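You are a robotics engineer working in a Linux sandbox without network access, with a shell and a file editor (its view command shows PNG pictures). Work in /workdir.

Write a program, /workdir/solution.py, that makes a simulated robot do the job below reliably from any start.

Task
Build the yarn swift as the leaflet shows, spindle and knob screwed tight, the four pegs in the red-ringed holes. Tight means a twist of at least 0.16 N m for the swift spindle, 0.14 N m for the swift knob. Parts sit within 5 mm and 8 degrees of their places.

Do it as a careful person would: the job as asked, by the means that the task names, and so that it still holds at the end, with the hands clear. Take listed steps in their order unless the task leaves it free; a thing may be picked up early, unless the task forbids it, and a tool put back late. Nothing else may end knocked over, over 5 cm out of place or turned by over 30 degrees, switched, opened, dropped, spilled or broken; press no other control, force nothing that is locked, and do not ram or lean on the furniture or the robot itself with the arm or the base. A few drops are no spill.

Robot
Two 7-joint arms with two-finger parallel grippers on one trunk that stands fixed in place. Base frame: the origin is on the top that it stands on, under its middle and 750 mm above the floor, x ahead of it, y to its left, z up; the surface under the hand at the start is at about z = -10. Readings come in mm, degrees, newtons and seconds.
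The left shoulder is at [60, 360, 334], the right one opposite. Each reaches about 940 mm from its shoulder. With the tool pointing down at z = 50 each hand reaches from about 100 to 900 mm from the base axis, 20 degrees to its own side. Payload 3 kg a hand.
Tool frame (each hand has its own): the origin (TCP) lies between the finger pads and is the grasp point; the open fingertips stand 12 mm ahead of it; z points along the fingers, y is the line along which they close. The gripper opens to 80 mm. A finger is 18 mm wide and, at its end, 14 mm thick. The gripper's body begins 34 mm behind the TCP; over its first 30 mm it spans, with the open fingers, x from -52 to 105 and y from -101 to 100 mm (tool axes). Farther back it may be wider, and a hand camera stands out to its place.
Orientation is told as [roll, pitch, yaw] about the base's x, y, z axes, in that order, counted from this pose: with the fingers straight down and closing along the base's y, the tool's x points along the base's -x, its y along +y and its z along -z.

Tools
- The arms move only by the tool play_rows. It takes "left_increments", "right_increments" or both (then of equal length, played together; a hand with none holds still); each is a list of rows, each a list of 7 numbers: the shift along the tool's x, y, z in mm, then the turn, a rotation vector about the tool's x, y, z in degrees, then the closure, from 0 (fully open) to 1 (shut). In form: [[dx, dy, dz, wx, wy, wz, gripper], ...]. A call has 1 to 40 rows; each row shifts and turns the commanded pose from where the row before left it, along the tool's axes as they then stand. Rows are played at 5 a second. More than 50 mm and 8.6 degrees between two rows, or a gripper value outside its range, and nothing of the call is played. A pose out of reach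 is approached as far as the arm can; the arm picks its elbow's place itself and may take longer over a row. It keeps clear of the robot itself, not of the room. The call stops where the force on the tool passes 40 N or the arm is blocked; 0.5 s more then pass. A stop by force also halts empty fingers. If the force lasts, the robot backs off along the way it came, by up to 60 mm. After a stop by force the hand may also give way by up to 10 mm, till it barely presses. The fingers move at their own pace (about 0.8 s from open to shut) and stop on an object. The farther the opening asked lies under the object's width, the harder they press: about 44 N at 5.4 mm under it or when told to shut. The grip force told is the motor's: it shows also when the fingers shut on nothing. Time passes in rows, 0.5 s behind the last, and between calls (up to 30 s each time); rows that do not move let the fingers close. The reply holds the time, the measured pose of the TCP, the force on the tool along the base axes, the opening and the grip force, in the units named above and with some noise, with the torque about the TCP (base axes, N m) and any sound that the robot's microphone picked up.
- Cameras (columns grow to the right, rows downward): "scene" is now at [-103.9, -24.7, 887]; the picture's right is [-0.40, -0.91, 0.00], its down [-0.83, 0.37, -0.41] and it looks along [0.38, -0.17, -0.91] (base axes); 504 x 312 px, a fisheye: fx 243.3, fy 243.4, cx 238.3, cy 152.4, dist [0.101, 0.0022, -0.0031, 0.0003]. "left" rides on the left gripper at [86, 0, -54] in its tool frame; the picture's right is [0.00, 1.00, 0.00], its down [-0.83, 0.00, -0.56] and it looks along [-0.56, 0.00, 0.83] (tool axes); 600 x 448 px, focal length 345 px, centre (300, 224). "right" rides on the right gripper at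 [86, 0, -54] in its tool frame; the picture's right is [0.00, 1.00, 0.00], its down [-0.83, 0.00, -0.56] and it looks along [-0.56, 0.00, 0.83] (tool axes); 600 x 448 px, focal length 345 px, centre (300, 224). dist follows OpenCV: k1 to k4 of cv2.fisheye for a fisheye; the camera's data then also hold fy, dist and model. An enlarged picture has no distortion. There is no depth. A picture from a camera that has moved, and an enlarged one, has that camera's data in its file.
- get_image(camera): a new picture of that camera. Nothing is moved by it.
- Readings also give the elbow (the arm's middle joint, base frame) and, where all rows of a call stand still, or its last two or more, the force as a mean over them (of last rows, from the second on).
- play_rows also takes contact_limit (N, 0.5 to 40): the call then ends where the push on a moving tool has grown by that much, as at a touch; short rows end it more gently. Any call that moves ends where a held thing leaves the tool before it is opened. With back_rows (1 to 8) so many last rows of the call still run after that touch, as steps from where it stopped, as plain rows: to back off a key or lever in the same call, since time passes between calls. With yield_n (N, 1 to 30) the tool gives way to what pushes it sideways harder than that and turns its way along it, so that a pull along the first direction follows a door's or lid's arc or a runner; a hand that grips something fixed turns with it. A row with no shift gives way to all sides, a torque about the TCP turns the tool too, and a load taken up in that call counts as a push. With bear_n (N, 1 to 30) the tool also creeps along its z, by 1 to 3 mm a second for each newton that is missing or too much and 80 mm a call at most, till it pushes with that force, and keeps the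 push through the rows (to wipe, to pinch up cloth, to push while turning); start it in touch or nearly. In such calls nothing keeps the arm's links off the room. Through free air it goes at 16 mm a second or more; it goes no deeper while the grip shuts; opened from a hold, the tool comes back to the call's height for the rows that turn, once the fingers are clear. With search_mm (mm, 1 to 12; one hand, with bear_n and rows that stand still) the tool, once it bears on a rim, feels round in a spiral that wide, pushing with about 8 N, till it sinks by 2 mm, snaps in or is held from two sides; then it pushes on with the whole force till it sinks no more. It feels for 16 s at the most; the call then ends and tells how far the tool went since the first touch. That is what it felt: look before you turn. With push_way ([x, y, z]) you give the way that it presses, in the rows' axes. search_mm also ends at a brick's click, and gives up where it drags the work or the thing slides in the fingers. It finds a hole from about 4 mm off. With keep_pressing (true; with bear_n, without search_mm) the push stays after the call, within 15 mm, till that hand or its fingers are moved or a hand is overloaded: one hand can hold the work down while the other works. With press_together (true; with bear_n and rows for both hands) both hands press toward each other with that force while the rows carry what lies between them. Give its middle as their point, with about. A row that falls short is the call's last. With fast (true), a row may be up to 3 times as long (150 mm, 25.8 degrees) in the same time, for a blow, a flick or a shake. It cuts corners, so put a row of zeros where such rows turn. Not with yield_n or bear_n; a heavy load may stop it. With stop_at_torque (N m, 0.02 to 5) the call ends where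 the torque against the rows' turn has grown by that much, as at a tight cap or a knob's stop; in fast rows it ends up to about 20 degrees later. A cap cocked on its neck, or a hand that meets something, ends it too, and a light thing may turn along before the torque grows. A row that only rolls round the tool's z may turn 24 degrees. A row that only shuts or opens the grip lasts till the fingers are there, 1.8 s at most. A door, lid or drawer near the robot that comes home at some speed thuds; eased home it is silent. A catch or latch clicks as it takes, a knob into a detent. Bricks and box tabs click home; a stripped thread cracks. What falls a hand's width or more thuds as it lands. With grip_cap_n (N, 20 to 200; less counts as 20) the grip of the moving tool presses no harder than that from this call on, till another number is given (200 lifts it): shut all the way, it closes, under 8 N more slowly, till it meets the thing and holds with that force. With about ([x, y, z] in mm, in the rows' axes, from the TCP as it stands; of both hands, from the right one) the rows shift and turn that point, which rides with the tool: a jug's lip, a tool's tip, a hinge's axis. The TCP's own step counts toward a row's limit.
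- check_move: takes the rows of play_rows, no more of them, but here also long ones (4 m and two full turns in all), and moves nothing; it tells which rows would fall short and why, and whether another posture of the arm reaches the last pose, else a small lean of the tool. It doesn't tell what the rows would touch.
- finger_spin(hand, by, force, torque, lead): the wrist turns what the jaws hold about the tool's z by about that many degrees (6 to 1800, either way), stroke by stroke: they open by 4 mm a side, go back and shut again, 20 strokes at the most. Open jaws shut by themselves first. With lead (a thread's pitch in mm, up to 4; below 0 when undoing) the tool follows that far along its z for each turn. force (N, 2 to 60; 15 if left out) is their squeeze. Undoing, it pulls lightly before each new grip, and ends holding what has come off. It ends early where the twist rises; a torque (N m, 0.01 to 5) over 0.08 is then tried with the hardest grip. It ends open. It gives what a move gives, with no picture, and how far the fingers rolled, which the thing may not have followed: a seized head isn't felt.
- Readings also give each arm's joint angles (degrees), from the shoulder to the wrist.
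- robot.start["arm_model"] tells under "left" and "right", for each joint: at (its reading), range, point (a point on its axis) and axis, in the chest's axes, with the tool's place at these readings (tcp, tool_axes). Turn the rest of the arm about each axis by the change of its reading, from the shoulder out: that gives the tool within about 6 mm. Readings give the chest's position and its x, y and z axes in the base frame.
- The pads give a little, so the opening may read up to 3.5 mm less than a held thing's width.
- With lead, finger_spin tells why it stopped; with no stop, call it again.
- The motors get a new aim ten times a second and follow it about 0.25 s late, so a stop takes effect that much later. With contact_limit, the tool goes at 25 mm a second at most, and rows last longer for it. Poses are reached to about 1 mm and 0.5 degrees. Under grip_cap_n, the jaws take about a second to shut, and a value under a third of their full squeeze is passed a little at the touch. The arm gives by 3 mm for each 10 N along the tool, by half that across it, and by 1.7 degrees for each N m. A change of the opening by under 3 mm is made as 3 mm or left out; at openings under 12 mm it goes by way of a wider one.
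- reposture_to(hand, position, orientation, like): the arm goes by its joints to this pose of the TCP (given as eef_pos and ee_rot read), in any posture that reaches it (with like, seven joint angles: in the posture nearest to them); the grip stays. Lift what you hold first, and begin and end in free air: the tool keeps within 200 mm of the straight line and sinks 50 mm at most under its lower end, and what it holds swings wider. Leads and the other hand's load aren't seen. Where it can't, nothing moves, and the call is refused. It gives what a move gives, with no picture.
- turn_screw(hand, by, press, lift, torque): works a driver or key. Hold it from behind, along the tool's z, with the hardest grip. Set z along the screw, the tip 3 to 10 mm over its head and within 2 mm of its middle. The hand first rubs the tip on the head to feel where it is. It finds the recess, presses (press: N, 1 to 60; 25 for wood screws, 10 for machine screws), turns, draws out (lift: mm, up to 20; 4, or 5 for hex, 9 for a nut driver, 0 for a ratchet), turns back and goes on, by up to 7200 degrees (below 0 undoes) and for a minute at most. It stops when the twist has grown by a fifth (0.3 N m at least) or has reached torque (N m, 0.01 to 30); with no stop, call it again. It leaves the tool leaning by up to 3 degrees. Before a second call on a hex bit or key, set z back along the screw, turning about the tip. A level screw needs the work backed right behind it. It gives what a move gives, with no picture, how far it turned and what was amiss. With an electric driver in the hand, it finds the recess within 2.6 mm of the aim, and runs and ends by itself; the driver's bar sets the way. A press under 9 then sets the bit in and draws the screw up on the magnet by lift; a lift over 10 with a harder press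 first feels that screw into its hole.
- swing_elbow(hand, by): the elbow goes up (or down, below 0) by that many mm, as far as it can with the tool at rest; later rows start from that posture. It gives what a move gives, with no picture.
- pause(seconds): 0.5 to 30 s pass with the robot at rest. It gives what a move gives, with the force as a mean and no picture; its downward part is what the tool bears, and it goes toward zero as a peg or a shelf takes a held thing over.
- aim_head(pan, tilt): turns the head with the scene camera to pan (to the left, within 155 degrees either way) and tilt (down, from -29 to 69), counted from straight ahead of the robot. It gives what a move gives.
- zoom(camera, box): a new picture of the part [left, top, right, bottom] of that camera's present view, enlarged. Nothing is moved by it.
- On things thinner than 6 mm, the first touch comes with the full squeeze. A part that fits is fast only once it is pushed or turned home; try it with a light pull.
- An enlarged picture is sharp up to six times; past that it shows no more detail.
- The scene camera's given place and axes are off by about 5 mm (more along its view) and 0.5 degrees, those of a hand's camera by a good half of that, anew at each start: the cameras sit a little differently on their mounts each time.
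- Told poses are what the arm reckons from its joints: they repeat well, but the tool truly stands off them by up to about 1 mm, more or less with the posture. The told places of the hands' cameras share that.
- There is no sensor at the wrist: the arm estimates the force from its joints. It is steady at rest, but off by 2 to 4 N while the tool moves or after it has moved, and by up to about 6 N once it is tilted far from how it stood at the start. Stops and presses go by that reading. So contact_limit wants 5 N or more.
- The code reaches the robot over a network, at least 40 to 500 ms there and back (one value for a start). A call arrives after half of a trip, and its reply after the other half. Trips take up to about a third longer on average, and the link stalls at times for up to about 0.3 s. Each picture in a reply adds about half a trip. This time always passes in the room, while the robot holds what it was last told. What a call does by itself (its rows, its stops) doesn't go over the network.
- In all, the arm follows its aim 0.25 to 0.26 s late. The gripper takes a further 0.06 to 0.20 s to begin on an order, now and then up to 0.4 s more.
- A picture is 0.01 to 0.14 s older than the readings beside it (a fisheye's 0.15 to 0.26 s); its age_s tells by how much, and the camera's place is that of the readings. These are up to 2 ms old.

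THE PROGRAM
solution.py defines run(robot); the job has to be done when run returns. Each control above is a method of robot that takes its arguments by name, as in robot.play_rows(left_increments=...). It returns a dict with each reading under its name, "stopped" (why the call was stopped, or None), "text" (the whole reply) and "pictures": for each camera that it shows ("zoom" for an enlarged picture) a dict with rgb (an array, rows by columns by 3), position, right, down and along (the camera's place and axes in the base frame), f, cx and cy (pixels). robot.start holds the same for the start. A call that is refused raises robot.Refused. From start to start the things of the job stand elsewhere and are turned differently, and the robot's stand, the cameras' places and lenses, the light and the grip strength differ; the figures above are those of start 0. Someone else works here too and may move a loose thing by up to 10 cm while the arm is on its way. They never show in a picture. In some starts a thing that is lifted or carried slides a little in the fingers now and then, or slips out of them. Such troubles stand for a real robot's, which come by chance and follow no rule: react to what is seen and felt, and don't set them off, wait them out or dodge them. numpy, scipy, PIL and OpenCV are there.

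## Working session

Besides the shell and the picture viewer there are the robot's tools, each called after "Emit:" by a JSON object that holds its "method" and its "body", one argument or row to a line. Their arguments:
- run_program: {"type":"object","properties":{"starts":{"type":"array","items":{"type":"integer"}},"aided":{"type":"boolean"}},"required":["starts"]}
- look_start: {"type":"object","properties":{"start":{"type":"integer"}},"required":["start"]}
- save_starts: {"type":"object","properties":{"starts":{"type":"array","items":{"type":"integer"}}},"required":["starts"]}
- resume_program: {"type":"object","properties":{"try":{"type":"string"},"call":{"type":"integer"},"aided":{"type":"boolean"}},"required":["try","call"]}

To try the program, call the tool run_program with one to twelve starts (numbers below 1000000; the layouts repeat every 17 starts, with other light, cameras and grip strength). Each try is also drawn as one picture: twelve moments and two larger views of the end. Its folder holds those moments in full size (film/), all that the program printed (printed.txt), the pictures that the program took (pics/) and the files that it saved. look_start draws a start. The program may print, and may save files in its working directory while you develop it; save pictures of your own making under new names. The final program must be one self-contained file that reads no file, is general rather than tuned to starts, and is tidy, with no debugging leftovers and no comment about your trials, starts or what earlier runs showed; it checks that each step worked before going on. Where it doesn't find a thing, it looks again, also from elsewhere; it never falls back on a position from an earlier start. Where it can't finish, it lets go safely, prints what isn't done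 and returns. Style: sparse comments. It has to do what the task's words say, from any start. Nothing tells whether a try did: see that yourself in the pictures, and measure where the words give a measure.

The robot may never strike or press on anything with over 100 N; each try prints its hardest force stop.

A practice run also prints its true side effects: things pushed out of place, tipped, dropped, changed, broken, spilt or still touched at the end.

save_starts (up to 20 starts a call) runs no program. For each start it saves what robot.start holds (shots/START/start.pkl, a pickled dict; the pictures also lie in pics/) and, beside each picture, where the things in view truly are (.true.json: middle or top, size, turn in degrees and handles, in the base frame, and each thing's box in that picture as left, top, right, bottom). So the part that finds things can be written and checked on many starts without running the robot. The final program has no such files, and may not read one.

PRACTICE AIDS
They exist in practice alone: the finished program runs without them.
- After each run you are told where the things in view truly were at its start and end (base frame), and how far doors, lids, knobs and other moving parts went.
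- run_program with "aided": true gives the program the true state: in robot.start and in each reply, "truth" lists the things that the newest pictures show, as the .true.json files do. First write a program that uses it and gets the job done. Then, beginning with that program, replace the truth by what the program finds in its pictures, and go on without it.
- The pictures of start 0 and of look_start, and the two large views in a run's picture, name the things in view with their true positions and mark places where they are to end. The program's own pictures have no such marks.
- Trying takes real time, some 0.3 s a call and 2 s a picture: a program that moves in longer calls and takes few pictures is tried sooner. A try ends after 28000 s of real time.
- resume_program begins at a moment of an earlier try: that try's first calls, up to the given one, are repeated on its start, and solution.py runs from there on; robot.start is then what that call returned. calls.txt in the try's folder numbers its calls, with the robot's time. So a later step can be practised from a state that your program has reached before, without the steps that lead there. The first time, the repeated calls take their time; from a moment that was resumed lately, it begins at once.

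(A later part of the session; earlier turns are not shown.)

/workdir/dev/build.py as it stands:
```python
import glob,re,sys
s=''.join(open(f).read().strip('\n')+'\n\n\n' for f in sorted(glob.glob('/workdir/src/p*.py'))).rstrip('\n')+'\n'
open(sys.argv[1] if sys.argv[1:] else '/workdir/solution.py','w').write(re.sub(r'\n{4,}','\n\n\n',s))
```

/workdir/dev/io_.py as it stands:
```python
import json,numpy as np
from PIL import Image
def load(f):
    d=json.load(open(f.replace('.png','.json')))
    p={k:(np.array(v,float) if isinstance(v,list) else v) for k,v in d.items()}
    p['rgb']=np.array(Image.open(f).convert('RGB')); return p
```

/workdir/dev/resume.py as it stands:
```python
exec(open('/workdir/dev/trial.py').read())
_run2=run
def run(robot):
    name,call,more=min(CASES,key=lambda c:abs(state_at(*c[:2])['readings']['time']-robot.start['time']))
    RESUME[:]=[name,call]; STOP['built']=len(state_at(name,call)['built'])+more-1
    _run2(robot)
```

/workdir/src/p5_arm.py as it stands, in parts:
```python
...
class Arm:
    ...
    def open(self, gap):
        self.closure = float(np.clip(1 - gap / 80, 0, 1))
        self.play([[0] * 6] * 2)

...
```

```bash
cd /workdir; cat src/p8_job.py; cat dev/trial.py dev/drops2.py
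```

```text
# ---------------------------------------------------------------- the job

ORDER = ['spindle', 'washer', 'dark arm', 'pale arm', 'knob'] + ['peg'] * 4
# Over the table: where a part's underside ends up, and where it begins to enter.
HEIGHTS = {'spindle': (56, 70), 'washer': (141.3, 181), 'dark arm': (145.3, 181), 'pale arm': (145.3, 181),
           'knob': (169.3, 181), 'peg': (151.3, 167.3)}
# The thread's pitch, its length, and the twist that is asked for.
THREADS = {'spindle': (1.5, 10, .16), 'knob': (1.25, 7.7, .14)}
FIRST_TURN, SCREW_GRIP, SEATED, PATIENCE = 240., 30., 2.5, 20


class Job(Handling):
    def __init__(self, robot):
        super().__init__(robot)
        self.cross, self.holes, self.threaded = 0., [0, 90, 180, 270], None

    def loose(self, kind):
        return [thing for thing in self.every(kind) if thing not in self.built]

    def seat(self, kind, hole=None):
        """Where a part belongs, as the swift now stands."""
        middle = shift(self.built[0].at(0, 0, HEIGHTS[kind][0]))
        if kind == 'peg':
            return (middle @ spin(Z, self.cross + (self.holes[0] if hole is None else hole))
                    @ shift(Bar.RINGED * self.scale, 0, 0))
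        return middle @ spin(Z, self.cross + 90 * (kind == 'pale arm'))

    def tell_bars_apart(self):
        bars = sorted(self.loose('dark arm') + self.loose('pale arm'), key=lambda bar: bar.paleness)
        if len(bars) == 2 and all(lean(bar.pose) < 10 for bar in bars):
            for bar, kind in zip(bars, ('dark arm', 'pale arm')):
                bar.kind = bar.form = kind

    def choose_cross(self):
        """Settles the arms' angle that leaves the most room later on; tells whether the knob stays in reach."""
        real, options = self.things, []
        parts = [thing for kind in ORDER[2:5] for thing in self.loose(kind)]
        pegs = sorted(self.loose('peg'), key=lambda peg: -solid_distance(peg.middle, FIXTURES[4:]))
        for self.cross in range(0, 180, 15):
            self.things, cost, knob_free = list(real), 0, True
            for thing, hole in zip(parts + pegs, [0] * len(parts) + self.holes):
                if cost > cheapest(options)[0]:
                    break
                placed = Thing(thing.kind, thing.kind, self.seat(thing.kind, hole), thing.scale)
                effort = min(self.pickup(thing, placed.pose).cost, 60 if thing.kind == 'knob' else 400)
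                cost += effort
                knob_free &= thing.kind != 'knob' or effort < 60
                self.things.remove(thing)
                if thing.is_bar:
                    cost += np.maximum(60 - solid_distance(placed.spine[[0, -1]], self.solids(parts + pegs)), 0).sum()
                self.things.append(placed)
            options.append((cost, self.cross, knob_free))
        self.things = real
        _, self.cross, knob_free = cheapest(options)
        return knob_free

    @property
    def hub(self):
        return shift(self.built[0].at(0, 0, 145))

    def tipped(self, angle, turn=0.):
        """The move by which the cross tips, within its play, toward the next peg's hole, and turns."""
        return nudge(self.hub @ spin(Z, self.cross + self.holes[0]), [0, 0, 0, 0, angle, turn])

    def watch(self, arm, kind):
        """Brings the swift's place and its arms' angle up to date; returns the picture and a part's seat in it."""
        marks = [thing for thing in self.built if thing.kind == 'spindle' or thing.is_bar] or self.built
        seat, (tip, tips) = self.seat(kind), (1, (0, 3, -3)) if kind == 'peg' else (.05, (0,))
        view = arm.look(seat[:3, 3] + 16 * Z, {'spindle': 70, 'pale arm': 55}.get(kind, 40))
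        sight = unit(seat[:3, 3] - view.eye)
        depth = 3 if sight[2] < -.5 or kind == 'peg' else .05  # a level view tells the stud's distance poorly
        for turns in ((0,), (0, 3, -3, 6, -6)):
            move, score = fit(view, marks, [depth, 3, .1, tip, tip, 3], 5, self.hub @ spin(Z, heading(sight)),
                              self.seen_solids(marks), [self.tipped(angle, turn) for angle in tips for turn in turns])
            if score > .6 or kind != 'peg':
                break
        if score < .35:
            self.find_swift(arm)
            raise Setback('the swift is not where it was')
        seen = move @ seat
        self.follow_swift(shift(*seen[:2, 3], 0) @ spin(Z, heading(move[:3, 0])) @ shift(*-seat[:2, 3], 0))
        return view, seen

    def follow_swift(self, move):
        for thing in self.built:
            thing.pose = move @ thing.pose
        self.cross += heading(move[:3, 0])

    def find_swift(self, arm):
        """Looks from higher up where the foot stands and how far the arms have spun."""
        arm.retreat()
        foot, view, solids = self.built[0], arm.look(), self.seen_solids(self.built)
        found = self.find_foot(view, foot, 130, solids)
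        if found:
            self.follow_swift(shift(*(found.spot - foot.spot)[:2], 0))
        bars = [thing for thing in self.built if thing.is_bar]
        if bars:
            starts = [nudge(self.hub, [0, 0, 0, 0, 0, angle]) for angle in range(-44, 45, 4)]
            move, score = fit(view, bars, [1, 1, 0, 0, 0, 3], 7, self.hub, solids, starts)
            if score > .3:
                self.follow_swift(move)

    def turn_cross(self, thing):
        """Spins the cross out of a part's way, with open jaws astride one arm; tells whether that was of use."""
        cross = [part for part in self.built if part.is_bar or part.kind == 'peg']
        solids, above, best = self.solids(self.built), shift(0, 0, 120), (2 * DETOUR, None)

        def astride(hole, roll):
            return self.seat('peg', hole) @ shift(0, 0, 12) @ spin(Z, roll) @ DOWN

        for angle in range(-90, 91, 15) if cross else ():
            turns = np.array([nudge(self.hub, [0, 0, 0, 0, 0, part]) for part in np.linspace(0, angle, 31)])
            if min(solid_distance(carry(turns, part.spine), solids).min() for part in cross) < 30:
                continue
            self.follow_swift(turns[-1])
            effort = self.pickup(thing, self.seat(thing.kind)).cost + .1 * abs(angle)
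            self.follow_swift(inv(turns[-1]))
            for arm, *hold in itertools.product(self.arms, self.holes if len(cross) > 1 else (0, 180), (0, 180)):
                if effort < best[0]:
                    sweep = turns[::10] @ astride(*hold)
                    cost, q = arm.reach([above @ sweep[0], *sweep, above @ sweep[-1]], 48, solids)
                    best = cheapest([best, (effort + cost, arm, q, hold, turns)])
        if not best[1]:
            return False
        _, arm, posture, hold, turns = best
        arm.open(48)
        arm.visit(posture)
        self.find_swift(arm)
        arm.go(above @ astride(*hold))
        arm.trail.append(arm.tool[:3, 3])
        arm.go(astride(*hold), 8)
        start = arm.tool
        arm.trace(turns @ start, contact_limit=12)
        arm.trail = [arm.tool[:3, 3] + above[:3, 3]]
        self.follow_swift(nudge(self.hub, [0, 0, 0, 0, 0, rotvec(arm.tool @ inv(start))[2]]))
        self.find_swift(arm)
        return True

    def measure(self, view, seat, thing, heights=(0, 4, 8, 12)):
        """How far a part stands proud of its seat; infinite if it is not seen there."""
        tip, turn = 3 if thing.kind == 'peg' else 1 if thing.is_bar else .3, 2 * thing.is_bar
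        guess = Thing(thing.kind, thing.kind, seat, self.scale)
        move, thing.score = fit(view, [guess], [.4, .4, 3, tip, tip, turn], 3, shift(guess.at(0, 0, 12)),
                                self.seen_solids([thing]), [shift(0, 0, height) for height in heights])
        if thing.score < .3:
            return np.inf
        thing.pose = move @ seat
        return thing.spot[2] - seat[2, 3]

    def bring(self, thing):
        """Gets a part into a hand that can fit it; returns the way to its seat."""
        passed = False
        for _ in range(5):
            seat = self.seat(thing.kind)
            arm = self.holder(thing)
            option = self.delivery(arm, arm.grip._replace(pose=inv(arm.hold)), thing, seat)
            if option.cost < DETOUR:
                return option
            worthwhile = (self.delivery(arm.other, grips(thing)[0], thing, seat).cost < DETOUR
                          or lean(arm.hold @ DOWN) > 55)
            passed = worthwhile and not passed and self.hand_over(arm)
            if not passed:
                self.set_down(arm, seat)
        raise Setback(f'the {thing.kind} cannot be brought to its place')

    def holder(self, thing):
        """Has a part taken, unless it is held already, and looked at; returns that arm."""
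        arm = next((arm for arm in self.arms if arm.load is thing), None) or self.fetch(thing)
        self.inspect(arm)
        return arm

    def fetch(self, thing):
        thing.misses += 1
        if thing.misses == 3:
            self.review(self.neighbours(thing))
        if thing.misses > 5:
            self.forget(thing)
            self.mirages.append(thing)
            raise Setback(f'the {thing.kind} cannot be taken')
        option = self.pickup(thing, self.seat(thing.kind))
        if option.cost > 2 * DETOUR and self.turn_cross(thing) or not option.arm:
            if not thing.is_bar and abs(thing.pose[2, 2]) > .9:
                thing.pose = thing.pose @ spin(Z, 10)
            if thing.misses > 3 and thing.form not in STANDS:
                self.shove(thing, self.seat(thing.kind))
            raise Setback(f'the {thing.kind} cannot be reached')
        self.take(thing, option)
        thing.misses = 0
        return option.arm

    def carrying(self, arm, offset):
        """The tool's pose that puts the held part at an offset from its seat."""
        seat = self.seat(arm.load.kind)
        return shift(offset) @ seat @ facing(arm.load, seat, arm.tool @ arm.hold) @ inv(arm.hold)

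    def insert(self, thing, option):
        """Lines the held part up by sight and lowers it till it sits, or till its thread is about to take."""
        arm, kind = option.arm, thing.kind
        arm.visit(option.posture)
        for last, offset in enumerate(option.path):
            arm.go(self.carrying(arm, offset + option.aside))
            arm.trail.append(self.carrying(arm, offset)[:3, 3])
            self.confirm_hold(arm)
            if last or arm.faces(option.pose[:3, 3]):
                view, seat = self.watch(arm, kind)
        if kind == 'peg':
            holes = carry(seat, np.array([(x - Bar.RINGED, 0, 16) for x in Bar.HOLES]) * self.scale)
            if Bar.HOLES[np.argmax([redness(view, hole, self.scale) for hole in holes])] != Bar.RINGED:
                raise Setback('the hole under the peg has no red ring')
        gap = np.diff(HEIGHTS[kind])[0] * self.scale
        if kind in SCREWED:
            arm.go(self.carrying(arm, (gap + 20) * Z))
            arm.turn_about(self.seat(kind)[:3, 3], -max(self.first_turn(arm) - arm.roll_left, 0))
        rest, beyond = (THREADS[kind][1] * self.scale, 2.5) if kind in SCREWED else (1., 1.)
        for aside in np.vstack([0 * Z, 0 * Z, circle(1.3, 0, 1)[::2, :3], circle(2.6, 0, 2)[:, :3]]):
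            above = self.carrying(arm, aside + (gap + 6) * Z)
            arm.go(above, exact=True)
            short = arm.lower(self.carrying(arm, aside + (rest - beyond) * Z), 7)
            # A part that seems to stay short has gone in all the same if it withstands a light pull.
            entered = short < beyond + 2 or arm.move(above, 2, contact_limit=10)
            if entered and arm.gripping:
                return
            self.confirm_hold(arm)
        arm.barred.append(arm.tool)
        raise Setback(f'the {kind} did not go in')

    @staticmethod
    def first_turn(arm):
        return FIRST_TURN if lean(arm.hold @ DOWN) < 4 else 0

    def press_home(self, arm, thing):
        """Lets go of an inserted part and sees that it is seated; pushes it harder if not."""
        for force in (15, 20, 25):
            if thing.kind == 'peg':
                arm.move(self.tipped(4) @ self.carrying(arm, -(5 + .3 * force) * Z), 1.5, contact_limit=force)
                arm.move(self.carrying(arm, -Z), 2, contact_limit=12)
            elif force > 15:
                arm.lower(self.carrying(arm, -2 * Z), force / 2)
            held = thing.pose
            if self.let_go(arm, thing) < SEATED + .1 * (force - 20):
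                return
            self.close_on(arm, thing, arm.grip)
            arm.hold = inv(arm.tool) @ shift(0, 0, thing.spot[2] - held[2, 3]) @ held
        raise Setback(f'the {thing.kind} did not go home')

    def let_go(self, arm, thing):
        """Frees an inserted part from the jaws; tells how far it stands proud."""
        self.release(arm)
        for angle in (26, 30, 34, None):
            if thing.kind != 'peg' or not self.clings(arm, thing):
                break
            if not angle:
                self.close_on(arm, thing, arm.grip)
                raise Setback('the peg clings to a finger')
            self.rock(arm, thing, angle)
        try:
            view, seat = self.watch(arm, thing.kind)
        finally:
            thing.pose = self.seat(thing.kind)
        return self.measure(view, seat, thing)

    @staticmethod
    def clings(arm, peg):
        """Whether a peg has gone along with one of the opened fingers."""
        tool, play = arm.tool, (arm.gap - arm.grip.width) / 2
        move, score = fit(arm.look(tool[:3, 3], 28), [peg], [1, 3, 2, 3, 1, .1], 3, tool,
                          starts=[shift(aside * tool[:3, 1]) for aside in np.linspace(-play, play, 7)])
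        return score > .3 and abs((inv(tool) @ move @ tool)[1, 3]) > play - 2.5

    def rock(self, arm, peg, angle):
        """Pries a seated peg off the pads. Rocking about the line to the hub twists it and does not push the foot."""
        start, line, solids = arm.tool, self.seat('peg')[:3, 0], self.solids([peg])
        arm.open(arm.grip.width + 5)
        for way in (angle, -angle):
            sweep = [nudge(shift(start[:3, 3]), [0, 0, 0, *(part * line)]) @ start for part in np.linspace(0, way, 12)]
            balls = place_balls(np.array(sweep), HAND_BALLS)
            free = np.cumprod((solid_distance(balls[..., :3], solids) - balls[..., 3]).min(1) > 8).sum()
            if free:
                arm.trace(sweep[:free] + [sweep[free - 1]] * 8, contact_limit=15)
                arm.move(start)
        arm.open(arm.grip.opening)

    def start_thread(self, arm, thing):
        turn = self.first_turn(arm)
        arm.turn_about(self.seat(thing.kind)[:3, 3], turn, THREADS[thing.kind][0] * turn / 360)
        self.release(arm)
        self.threaded = thing

    def screw(self, thing):
        """Turns a part down its thread, until the fingers slip on it with more than the twist asked for."""
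        kind, s, seat = thing.kind, self.scale, self.seat(thing.kind)
        pitch, length, wanted = THREADS[kind]
        height, width = (125 * s - 33, 36 * s) if kind == 'spindle' else (26 * s, 32 * s)
        arm, proud = self.hover(thing, seat), thing.spot[2] - seat[2, 3]
        for _ in range(16):
            arm.open(width + 20)
            arm.wind(STROKE[arm.side][0])
            proud = self.measure(arm.look(thing.spine, 32), seat, thing, (proud - 3, proud, proud + 3))
            if proud > length * s + 4:
                self.threaded = None
                raise Setback(f'the {kind} has come off its thread')
            arm.go(frame(seat[:3, 3] + (proud + height + 3) * Z, -Z, arm.tool[:3, 0]), 8, exact=True)
            arm.move(shift(0, 0, -3) @ arm.tool, 1.5, contact_limit=6)
            arm.shut(SCREW_GRIP)
            stroke = arm.roll_left - (160 if proud < .4 else 0)
            stiff = arm.roll(stroke, np.clip(proud, 0, pitch * stroke / 360), stop_at_torque=.45)
            twist = self.twist(arm, wanted + .04) if stiff or proud < 1.2 else 0
            if twist > wanted:
                if proud < SEATED:
                    print(f'The {kind} is tight: it withstands {twist:.2f} N m.')
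                    self.threaded = None
                    return
                arm.shut(SCREW_GRIP)
                arm.wind(STROKE[arm.side][0])
        raise Setback(f'the {kind} did not get tight')

    def hover(self, thing, seat):
        """An empty hand that points straight down on a part on its thread."""
        for arm in self.arms:
            if arm.trail and lean(arm.tool @ DOWN) < 4:
                return arm
        option = cheapest(self.delivery(arm, grips(thing)[0], thing, seat) for arm in self.arms)
        if not option.arm:
            raise Setback(f'the {thing.kind} cannot be reached')
        option.arm.visit(option.posture)
        option.arm.open(60)
        for offset in option.path:
            option.arm.go(shift(offset + 10 * Z) @ option.pose @ option.grip.pose)
            option.arm.trail.append(option.arm.tool[:3, 3])
        return option.arm

    def twist(self, arm, wanted):
        """The twist that the gripped part withstands, read as the drop in torque when the jaws let go."""
        drops, opening = [0], arm.gap + 20
        while max(drops) < wanted and len(drops) <= (3 if max(drops) < .07 else 12):
            if arm.roll_left < 30:
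                arm.open(opening)
                arm.wind(STROKE[arm.side][0])
            arm.shut(SCREW_GRIP)
            arm.roll(20, stop_at_torque=.5)
            for _ in range(3):
                arm.roll(.12)
            loaded = arm.reading('torque')[2]
            arm.open(opening)
            drops.append(loaded - arm.reading('torque')[2])
        return max(drops)

    def add(self, kind):
        if not self.loose(kind):
            self.review(self.things)
            self.mirages = []
            raise Setback(f'the {kind} was not found')
        if kind == 'dark arm' and not any(arm.load for arm in self.arms):
            self.tell_bars_apart()
            if not self.choose_cross():
                self.set_down(self.holder(self.loose('knob')[0]), self.seat('knob'))
                self.choose_cross()
        for arm in self.arms:
            if arm.load and (arm.load.kind != kind or self.setbacks % 3 == 2):
                self.set_down(arm, self.seat(arm.load.kind))
        thing = self.threaded or next((arm.load for arm in self.arms if arm.load), None) or min(
            self.loose(kind), key=lambda thing: self.pickup(thing, self.seat(kind)).cost + 30 * thing.misses)
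        if not self.threaded:
            option = self.bring(thing)
            self.insert(thing, option)
            (self.start_thread if kind in SCREWED else self.press_home)(option.arm, thing)
        if self.threaded:
            self.screw(thing)
        self.count_as_fitted(thing)

    def count_as_fitted(self, thing):
        thing.pose = self.seat(thing.kind)
        self.built.append(thing)
        if thing.kind == 'peg':
            self.holes.pop(0)

    def fell_home(self, kind):
        """Looks on its seat for a part that was lost above it; tells whether it is fully seated there."""
        thing = Thing(kind, kind, self.seat(kind), self.scale)
        arm = kind in self.lost and norm((self.lost[kind] - thing.middle)[:2]) < 60 and self.peer(thing.middle, 240)
        proud = self.measure(arm.look(thing.spine, 40), thing.pose, thing, range(0, 17, 4)) if arm else np.inf
        if thing.score < SURE:
            return False
        del self.lost[kind]
        self.things.append(thing)
        if kind in SCREWED:
            self.threaded = thing
        elif proud < SEATED:
            self.count_as_fitted(thing)
        return thing in self.built

    def recover(self):
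        """Lets go of what is no longer held and backs out."""
        for arm in self.arms:
            if arm.load:
                arm.play([[0] * 6] * 4)
                if not arm.gripping:
                    print(f'The {arm.load.kind} has left the {arm.name} hand.')
                    self.forget(arm.load)
                    arm.load = None
            if not arm.load and arm.closure == 1:
                arm.open(arm.gap + 20)
            arm.retreat()

    def build(self):
        for arm in self.arms:
            arm.rise(max(340 - arm.tool[2, 3], 0))
        while len(self.built) <= len(ORDER):
            try:
                if not self.built:
                    self.orient()
                kind = ORDER[len(self.built) - 1]
                if not self.fell_home(kind):
                    self.survey(ORDER)
                    self.add(kind)
                self.setbacks = 0
            except Setback as reason:
                self.setbacks += 1
                if self.setbacks > PATIENCE:
                    raise
                if self.setbacks == PATIENCE // 2:  # an empty block may have been moved as well
                    self.stands = []
                print(f'Trying again: {reason}.')
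            finally:
                self.recover()

    def withdraw(self):
        """Puts down what is still held and takes the hands out of the way."""
        for arm in self.arms:
            with suppress(Setback):
                if arm.load:
                    self.set_down(arm, self.seat(arm.load.kind))
            if arm.load:
                arm.trail.append(arm.tool[:3, 3])
                arm.lower(shift(0, 0, self.table - arm.tool[2, 3]) @ arm.tool, 6)
                self.release(arm)
                arm.retreat()
        with suppress(Setback):
            self.park()


def run(robot):
    job = Job(robot)
    try:
        job.build()
        print('The swift is built.')
    except (Setback, robot.Refused) as reason:
        print(f'Stopped: {reason}. Not fitted: {", ".join(ORDER[max(len(job.built) - 1, 0):])}.')
    job.withdraw()
"""Practice wrapper: logs what the job does, saves small copies of the fitted pictures."""
exec(open('/workdir/dev/env.py').read()); exec(open('/workdir/dev/aid.py').read())
import os,traceback,builtins
np.set_printoptions(precision=1,suppress=True,linewidth=200)
LOG=[]; J=[None]; STOP=dict(setbacks=99,built=99)
class Halt(Exception): pass
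def log(*a):
    with open('log.txt','a') as f: print('%4d'%J[0].spy.calls,*a,file=f)
def wrap(cls,name,before=None,after=None):
    f=getattr(cls,name)
    def g(self,*a,**k):
        m=before(self,*a,**k) if before else None
        r=f(self,*a,**k)
        if after: after(self,m,r,*a,**k)
        return r
    setattr(cls,name,g)
def d6(T): return np.r_[T[:3,3],rotvec(T)]
_init=Setback.__init__
def _sb(self,*a): Exception.__init__(self,*a); log('SETBACK',*a); keep(J[0]); STOP['setbacks']-=1
Setback.__init__=_sb
wrap(Job,'orient',None,lambda s,m,r:log('orient',round(s.table,1),round(s.scale,3),s.built[0].spot,[np.r_[(a.mount_error@a.mount-a.mount)[:3,3],rotvec(a.mount_error)*10] for a in s.arms]))
wrap(Job,'calibrate',None,lambda s,m,r,a,f:log(' cal',a.name,r and '%s %.3f %.2f'%(r.spot,r.scale,r.score)))
wrap(Job,'track',lambda s,a,t:(t.middle,t.score),lambda s,m,r,a,t:log(' track',a.name[0],t.form,bool(r),'%.2f>%.2f'%(m[1],t.score),t.middle,t.middle-m[0]))
wrap(Job,'inspect',lambda s,a,*v:a.hold,lambda s,m,r,a,*v:log(' inspect'+'2'*len(v),a.load.kind,'%.2f'%a.load.score,d6(a.hold@inv(m))))
wrap(Job,'watch',lambda s,a,k:(s.seat(k),s.cross),lambda s,m,r,a,k:log(' watch',k,'%.2f'%FIT[0],(s.seat(k)-m[0])[:2,3],'%.1f'%(s.cross-m[1]),'dz %.1f'%(r[1]-m[0])[2,3]))
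wrap(Job,'measure',None,lambda s,m,r,v,seat,t,*h:log(' measure',t.kind,'%.2f %.1f'%(t.score,r),'true',true_proud(s,t,seat)))
wrap(Arm,'lower',None,lambda s,m,r,*a:log(' short %.1f'%r))
def true_proud(s,t,seat):
    key={'washer':'brass','peg':'skein'}.get(t.kind,t.kind.split()[0]); T=[u for u in getattr(s.spy,'truth',[]) if key in u['name']]
    if not T: return None
    u=min(T,key=lambda u:norm(u['centre']-seat[:3,3]))
    return '%.1f'%(u['centre'][2]-seat[2,3]-s.scale*(22 if t.is_bar else t.shape.h[-1])/2),u['tilt']
wrap(Job,'take',lambda s,t,o:log('take',t.kind,o.arm.name,'cost %.0f'%o.cost,'tilt %.0f'%lean(o.pose@o.grip.pose@DOWN),'grip %d skew %d'%([np.allclose(o.grip.pose,g.pose) for g in grips(t)].index(True),o.grip.skew),o.path[0],o.posture.round()))
wrap(Job,'insert',lambda s,t,o,*a:log('insert',t.kind,o.arm.name,'cost %.0f'%o.cost,o.path[0],o.posture.round()))
wrap(Job,'close_on',None,lambda s,m,r,a,t,g:log(' gap %.1f of %.1f'%(a.gap,g.width),a.reading('gripper_force'),a.reading('wrist_force')))
wrap(Job,'hand_over',lambda s,a:log('hand_over',a.name))
wrap(Job,'set_down',lambda s,a,*x:log('set_down',a.name))
wrap(Job,'choose_cross',None,lambda s,m,r:log('cross',s.cross,r))
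wrap(Job,'twist',lambda s,a,t:s.spy.calls,lambda s,m,r,a,t:log(' twist %.2f'%r,(s.spy.calls-m)//6))
def _added(s,m,r,k):
    log('ADDED',k,'t=%.0f'%s.readings['time'])
    if len(s.built)>STOP['built']: raise Halt
wrap(Job,'add',None,_added)
def _rec(s):
    if STOP['setbacks']<0: raise Halt
wrap(Job,'recover',_rec)
FIT=[0]; GAP={}; _fit=fit
def fit(view,things,spread,reach,pivot,solids=(),starts=(np.eye(4),)):
    move,score=_fit(view,things,spread,reach,pivot,solids,starts); FIT[0]=score
    if view.size[0]<1000 and score>=getattr(view,'best',0):
        view.best=score; im=rgb_of(view).copy()
        for t in things: im=draw(view,im,view.expected_edges(t,list(solids),move),1,(0,200,255))
        Image.fromarray(im).save('v/%04d.jpg'%J[0].spy.calls,quality=80)
    return move,score
def keep(job): pickle.dump(snapshot(job),open('s/%04d.pkl'%job.spy.calls,'wb'))
RESUME=[]
_jinit=Job.__init__
def _ji(self,robot):
    if RESUME or 'left' not in robot.start.get('pictures',{}):
        pics={n:robot.get_image(camera=n)['pictures'][n] for n in SIDES}
        robot.start=dict(robot.pause(seconds=.5),pictures=pics)
    _jinit(self,robot); J[0]=self; os.makedirs('v',exist_ok=True); os.makedirs('s',exist_ok=True); self.spy=spy=spy_on(self)
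    if RESUME: restore(self,state_at(*RESUME)); spy.calls=RESUME[1]+3
    def call(name,**k):
        keep(self)
        try: r=spy(name,**k)
        except robot.Refused as e: log('  refused',name,str(e)[:150]); raise
        if r.get('stopped'): log('  stopped',name,r['stopped'][11:].replace(' hand','').replace('the ','')[:36])
        for a in self.arms:
            if a.load and a.closure==1 and abs(a.gap-GAP.get(a.name,0))>1.2: log('  GAP',a.name,a.load.kind,GAP.get(a.name),a.gap,name,a.tool[:3,3])
            GAP[a.name]=a.gap
        for line in r['text'].split('\n'):
            if 'sound' in line or 'heard' in line: log('  ',line[:150])
        return r
    self.call=call
Job.__init__=_ji
_run=run
def run(robot):
    try: _run(robot)
    except Halt: pass
    except Exception: log(traceback.format_exc()); raise
    try: verdict(robot)
    except Exception as e: builtins.print('no verdict',repr(e)[:50])
    L=open('log.txt').read().split('\n')
def verdict(robot):
    T=robot.get_image(camera='scene').get('truth'); j=J[0]
    if not T or len(j.built)<10: return
    foot=[t for t in T if 'foot' in t['name']][0]; z0=foot['foot_top_z'][0]; out=[]
    for key,h in (('spindle',118.5),('brass',143.3),('dark',156.3),('pale',156.3),('knob',187.3),('skein',209.3)):
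        for t in T:
            if key in t['name']: out.append('%s %.0f/%.0f/%d'%(key[:2],norm(np.subtract(t['centre'],foot['centre'])[:2])-(key=='skein')*140*j.scale,t['centre'][2]-z0-h*j.scale,t['tilt']))
    log('VERDICT',*out)
wrap(Job,'turn_cross',lambda s,t:s.cross,lambda s,m,r,t:log('turn_cross',r,'%.0f>%.0f'%(m,s.cross)))
_clings=Job.clings
def _cl(arm,peg):
    r=_clings(arm,peg); log(' clings',r,'%.2f'%FIT[0],d6(inv(arm.tool)@MOVE[0]@arm.tool)); return r
Job.clings=staticmethod(_cl)
MOVE=[0]; _fit2=fit
def fit(*a,**k):
    r=_fit2(*a,**k); MOVE[0]=r[0]; return r
wrap(Job,'rock',lambda s,a,p,an:log('rock',an))
wrap(Job,'ease_out',lambda s,a,b:len(a.trail),lambda s,m,r,a,b:len(a.trail)>m and log('ease_out',a.trail[-1]-a.tool[:3,3]))
def _refined(s,m,r,v,t,solids,reach,*st):
    if reach==7:
        log('  close',t.form,'%.2f>%.2f'%(t.score,r.score),r.middle,'moved %.1f lean %.0f'%(norm(r.middle-t.middle),lean(r.pose)))
wrap(Job,'refine',None,_refined)
wrap(Job,'shove',lambda s,t,seat:log('shove',t.kind,t.middle),lambda s,m,r,t,seat:log('shoved',t.middle))
wrap(Job,'descend',lambda s,t,o:o.grip.opening or log(' push',o.arm.name,o.aside,'cost %.0f'%o.cost,d6(o.pose@o.grip.pose@DOWN)))
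"""Practice only: the hand lets go of parts on the way, to rehearse finding and taking them again."""
exec(open('/workdir/dev/trial.py').read())
CHANCE={'spindle':.6,'washer':.7,'dark arm':.3,'pale arm':.3,'knob':.6,'peg':.4}
DROP=dict(done=set(),arm=None,count=0)
def _armed(s,m,r,a,t,g):
    dice=DROP.setdefault('dice',np.random.default_rng(int(abs(s.table)*1e6)))
    if len(s.built) not in DROP['done']:
        DROP['done'].add(len(s.built))
        if dice.random()<CHANCE[t.kind]: DROP.update(arm=a,count=dice.choice([1,2,2,3]))
wrap(Job,'close_on',None,_armed)
_ji2=Job.__init__
def _ji3(self,robot):
    _ji2(self,robot); inner=self.call
    def call(name,**k):
        r=inner(name,**k); a=DROP['arm']
        if a and a.load and (k.get('hand')==a.name or a.name+'_increments' in k):
            DROP['count']-=1
            if DROP['count']==0:
                DROP['arm']=None; log('LETGO',a.load.kind,a.load.middle)
                step=a.tool[:3,:3].T@(DROP['dice'].normal(0,4,3)*[1,1,0]+5*Z); c=float(np.clip(1-(a.gap+16)/80,0,1))
                turn=0 if a.load.is_bar else float(DROP['dice'].uniform(-7,7))
                T=a.tool; inner('play_rows',**{a.name+'_increments':[[*map(float,step),0,turn,0,c]]*4})
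                a.shut(GRIP_CAP); a.move(T)
                return dict(r,stopped='let go in practice')
        return r
    self.call=call
Job.__init__=_ji3
```

```bash
cd /workdir; cat dev/env.py; cat > solution.py <<'E'
CASES=[('095_start1022',334,2),('095_start1024',437,1)]
exec(open('/workdir/dev/resume.py').read())
E
ls runs | tail -12
```

```text
import glob,sys,json,time,pickle
sys.path.insert(0,'/workdir/dev')
for _f in sorted(glob.glob('/workdir/src/p*.py')): exec(compile(open(_f).read(),_f,'exec'))
from io_ import load
from PIL import Image
def draw(view,rgb,edges,k=2,colour=(0,255,255)):
    im=rgb if rgb.shape[1]!=view.size[0] or k==1 else cv2.resize(rgb,None,fx=k,fy=k,interpolation=cv2.INTER_CUBIC)
    for u,v in view.pixels(edges[:,:3]):
        cv2.circle(im,(int(((u+.5)*k-.5)*8),int(((v+.5)*k-.5)*8)),8,colour,-1,cv2.LINE_AA,3)
    return im
def sheet(ims,cols,out,scale=1):
    h=max(i.shape[0] for i in ims);w=max(i.shape[1] for i in ims)
    W=np.zeros((((len(ims)+cols-1)//cols)*h,cols*w,3),np.uint8)
    for j,i in enumerate(ims): W[j//cols*h:j//cols*h+i.shape[0],j%cols*w:j%cols*w+i.shape[1]]=i
    if scale!=1: W=cv2.resize(W,None,fx=scale,fy=scale,interpolation=cv2.INTER_AREA)
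    Image.fromarray(W).save(out)
092_start311
094_start309
095_start1020
095_start1021
095_start1022
095_start1023
095_start1024
095_start1025
096_start1020
097_start1022
098_start1023
099_start1024
```

Emit:
{"method": "resume_program", "body": {
  "try": "095_start1022",
  "call": 334,
  "aided": true
}}

```text
start 1022: the program ran to its end; ended at 677 s after 47 calls; force stops 0; side effects: none; picture: runs/100_start1022/film.png
truly, at the start (base frame, mm): limestone swift foot middle [361.0, 22.0, 30.0], turned 120.0 degrees; brass washer middle [178.0, -97.0, 21.0], turned -131.0 degrees; dark swift arm middle [410.0, 174.0, 6.0], turned -40.0 degrees; pale swift arm middle [429.0, 383.0, 6.0], turned 169.0 degrees; skein peg middle [69.0, -130.0, 58.0], turned -136.0 degrees; skein peg middle [34.0, -165.0, 58.0], turned -136.0 degrees; skein peg middle [-2.0, -200.0, 58.0], turned -136.0 degrees; skein peg middle [-37.0, -234.0, 58.0], turned -136.0 degrees; swift spindle middle [165.0, 43.0, 13.0], turned -135.0 degrees; swift knob middle [129.0, -208.0, 13.0], turned -165.0 degrees; leaflet middle [289.0, -413.0, 136.0], turned -124.0 degrees
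truly, at the end (base frame, mm): limestone swift foot middle [361.0, 21.0, 30.0], turned 120.0 degrees; brass washer middle [361.0, 22.0, 138.0], turned -161.0 degrees; dark swift arm middle [360.0, 21.0, 151.0], turned -105.0 degrees; pale swift arm middle [429.0, 383.0, 6.0], turned 169.0 degrees; skein peg middle [69.0, -130.0, 58.0], turned -136.0 degrees; skein peg middle [34.0, -165.0, 58.0], turned -136.0 degrees; skein peg middle [-2.0, -200.0, 58.0], turned -136.0 degrees; skein peg middle [-37.0, -234.0, 58.0], turned -136.0 degrees; swift spindle middle [361.0, 21.0, 114.0], turned 171.0 degrees; swift knob middle [129.0, -208.0, 13.0], turned -165.0 degrees; washer block middle [178.0, -97.0, 11.0], turned -131.0 degrees
```

Emit:
{"method": "resume_program", "body": {
  "try": "095_start1024",
  "call": 437,
  "aided": true
}}

```text
start 1024: the program ran to its end; ended at 1292 s after 253 calls; force stops 0; side effects: none; picture: runs/101_start1024/film.png
truly, at the start (base frame, mm): limestone swift foot middle [198.0, 162.0, 32.0], turned 159.0 degrees; brass washer middle [432.0, 9.0, 23.0], turned -58.0 degrees; dark swift arm middle [354.0, 406.0, 7.0], turned 173.0 degrees; pale swift arm middle [479.0, 548.0, 7.0], turned -177.0 degrees; skein peg middle [264.0, -20.0, 63.0], turned -85.0 degrees; skein peg middle [268.0, -74.0, 63.0], turned -85.0 degrees; skein peg middle [273.0, -128.0, 63.0], turned -85.0 degrees; skein peg middle [278.0, -182.0, 63.0], turned -85.0 degrees; swift spindle middle [405.0, -155.0, 14.0], turned -107.0 degrees; swift knob middle [188.0, -2.0, 14.0], turned -47.0 degrees; leaflet middle [688.0, -143.0, 126.0], turned -78.0 degrees; washer block middle [432.0, 9.0, 12.0], turned -58.0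 degrees; peg block middle [271.0, -101.0, 6.0], turned -85.0 degrees
truly, at the end (base frame, mm): limestone swift foot middle [198.0, 161.0, 32.0], turned 159.0 degrees; brass washer middle [198.0, 162.0, 150.0], turned -104.0 degrees; dark swift arm middle [198.0, 161.0, 164.0], turned 72.0 degrees; pale swift arm middle [198.0, 161.0, 164.0], turned 164.0 degrees; skein peg middle [264.0, -20.0, 63.0], turned -85.0 degrees; skein peg middle [268.0, -74.0, 63.0], turned -85.0 degrees; skein peg middle [273.0, -128.0, 63.0], turned -85.0 degrees; skein peg middle [278.0, -182.0, 63.0], turned -85.0 degrees; swift spindle middle [198.0, 161.0, 123.0], turned -145.0 degrees; swift knob middle [198.0, 161.0, 197.0], turned -150.0 degrees; peg block middle [271.0, -101.0, 6.0], turned -85.0 degrees; washer block middle [434.0, 12.0, 12.0], turned -52.0 degrees
Trying again: the knob cannot be reached.
Trying again: the knob cannot be reached.
Trying again: the knob cannot be reached.
Trying again: the knob cannot be reached.
Trying again: the knob cannot be reached.
Trying again: the knob cannot be reached.
Trying again: the knob cannot be reached.
The knob is tight: it withstands 0.25 N m.
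```

```bash
cd /workdir; python dev/build.py; awk 'length>120' solution.py; python -B -c "import solution"; python -m pyflakes solution.py 2>&1 | head; wc solution.py; cp solution.py dev/solution_102.py; cp -r src dev/src_102; grep -n "open(" solution.py | grep -v "arm.open\|taker.open\|def open" ; tail -60 runs/101_start1024/log.txt | cut -c1-170
```

```text
python3.13: No module named pyflakes
  2106  12790 103899 solution.py
 476 turn_cross False 75>75
 476 SETBACK the knob cannot be reached
 476 turn_cross False 75>75
 476 SETBACK the knob cannot be reached
 479   close peg in block 0.71>0.72 [264.  -20.3  71.7] moved 0.5 lean 0
 479  track l peg in block True 0.71>0.72 [264.  -20.3  71.7] [ 0.4 -0.1  0. ]
 487 turn_cross True 75>86
 487 SETBACK the knob cannot be reached
 499 turn_cross True 86>98
 499 shove knob [308.   97.9  11.7]
 499  push right [ 9.2 49.1  0. ] cost 114 [299.1  50.7  22.6   4.2  44.9 -10.1]
 503   close knob 0.78>0.73 [308.3  98.2  11.7] moved 0.5 lean 74
 503  track r knob True 0.78>0.73 [308.3  98.2  11.7] [ 0.3  0.4 -0. ]
 505   close knob 0.73>0.73 [308.6  98.1  11.8] moved 0.3 lean 74
 505  track r knob True 0.73>0.73 [308.6  98.1  11.8] [ 0.3 -0.1  0.1]
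 512 shoved [317.8 147.9  11.6]
 512 SETBACK the knob cannot be reached
 522   close knob 0.59>0.78 [316.6 182.9  11.9] moved 1.4 lean 74
 522  track r knob True 0.59>0.78 [316.6 182.9  11.9] [0.4 1.3 0.1]
 522 turn_cross False 98>98
 522 SETBACK the knob cannot be reached
 522 turn_cross False 98>98
 522 SETBACK the knob cannot be reached
 535 turn_cross True 98>72
 535 SETBACK the knob cannot be reached
 535 take knob left cost 231 tilt 27 grip 4 skew 0 [130.6  50.4  30. ] [-25.  28.  35. 137.  -3.  43.  34.]
 542   close knob 0.78>0.78 [316.2 182.6  11.6] moved 0.6 lean 74
 542  track l knob True 0.78>0.78 [316.2 182.6  11.6] [-0.4 -0.3 -0.3]
 549  gap 32.9 of 34.6 38.6 [-0.5 -0.9 -1.4]
 552  inspect knob 0.80 [ 1.  -0.  -0.3  0.2 -0.3 -0.2]
 552 hand_over left
 552 set_down left
 561   stopped play_rows row 29 (left): force on tool changed
 561  short 0.4
 564 take knob right cost 67 tilt 27 grip 4 skew 0 [  0.   0. 170.] [45. 49. 13. 70. 20. 59. 88.]
 573   close knob 0.80>0.80 [452.3 304.8  11.8] moved 2.1 lean 74
 573  track r knob True 0.80>0.80 [452.3 304.8  11.8] [-0.9 -1.9  0.1]
 575   close knob 0.80>0.74 [452.4 304.9  11.7] moved 0.1 lean 74
 575  track r knob True 0.80>0.74 [452.4 304.9  11.7] [ 0.1  0.1 -0. ]
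 582  gap 32.9 of 34.6 38.9 [2.2 1.1 3.1]
 585  inspect knob 0.74 [-0.5 -0.   0.6 -0.   0.8  0. ]
 585 insert knob right cost 37 [  0.   0. 100.] [  66.   37.   -0.   70.   19.  117. -155.]
 589  inspect2 knob 0.71 [-0.2 -0.1 -0.   0.  -0.1 -0. ]
 590  watch knob 0.60 [1.  0.7] -0.2 dz 0.0
 592  inspect2 knob 0.70 [-0.1  0.1 -0.4 -0.1 -0.   0.1]
 593  watch knob 0.66 [-0.1  0.1] 0.1 dz -0.0
 599   stopped play_rows row 10 (right): force on tool change
 600   stopped play_rows row 3 (right): force on tool changed
 600  short 2.8
 613  measure knob 0.79 8.5 true ('8.7', 0)
 622  measure knob 0.77 7.4 true ('7.7', 0)
 631  measure knob 0.80 6.4 true ('6.7', 0)
 640  measure knob 0.83 5.3 true ('4.7', 0)
 649  measure knob 0.80 4.2 true ('3.7', 0)
 657  measure knob 0.82 3.2 true ('2.7', 0)
 666  measure knob 0.81 2.2 true ('1.7', 0)
 675  measure knob 0.81 1.0 true ('0.7', 0)
 681   stopped play_rows row 13 (right): torque grew by amoun
 687  twist 0.25 1
 687 ADDED knob t=1288
```

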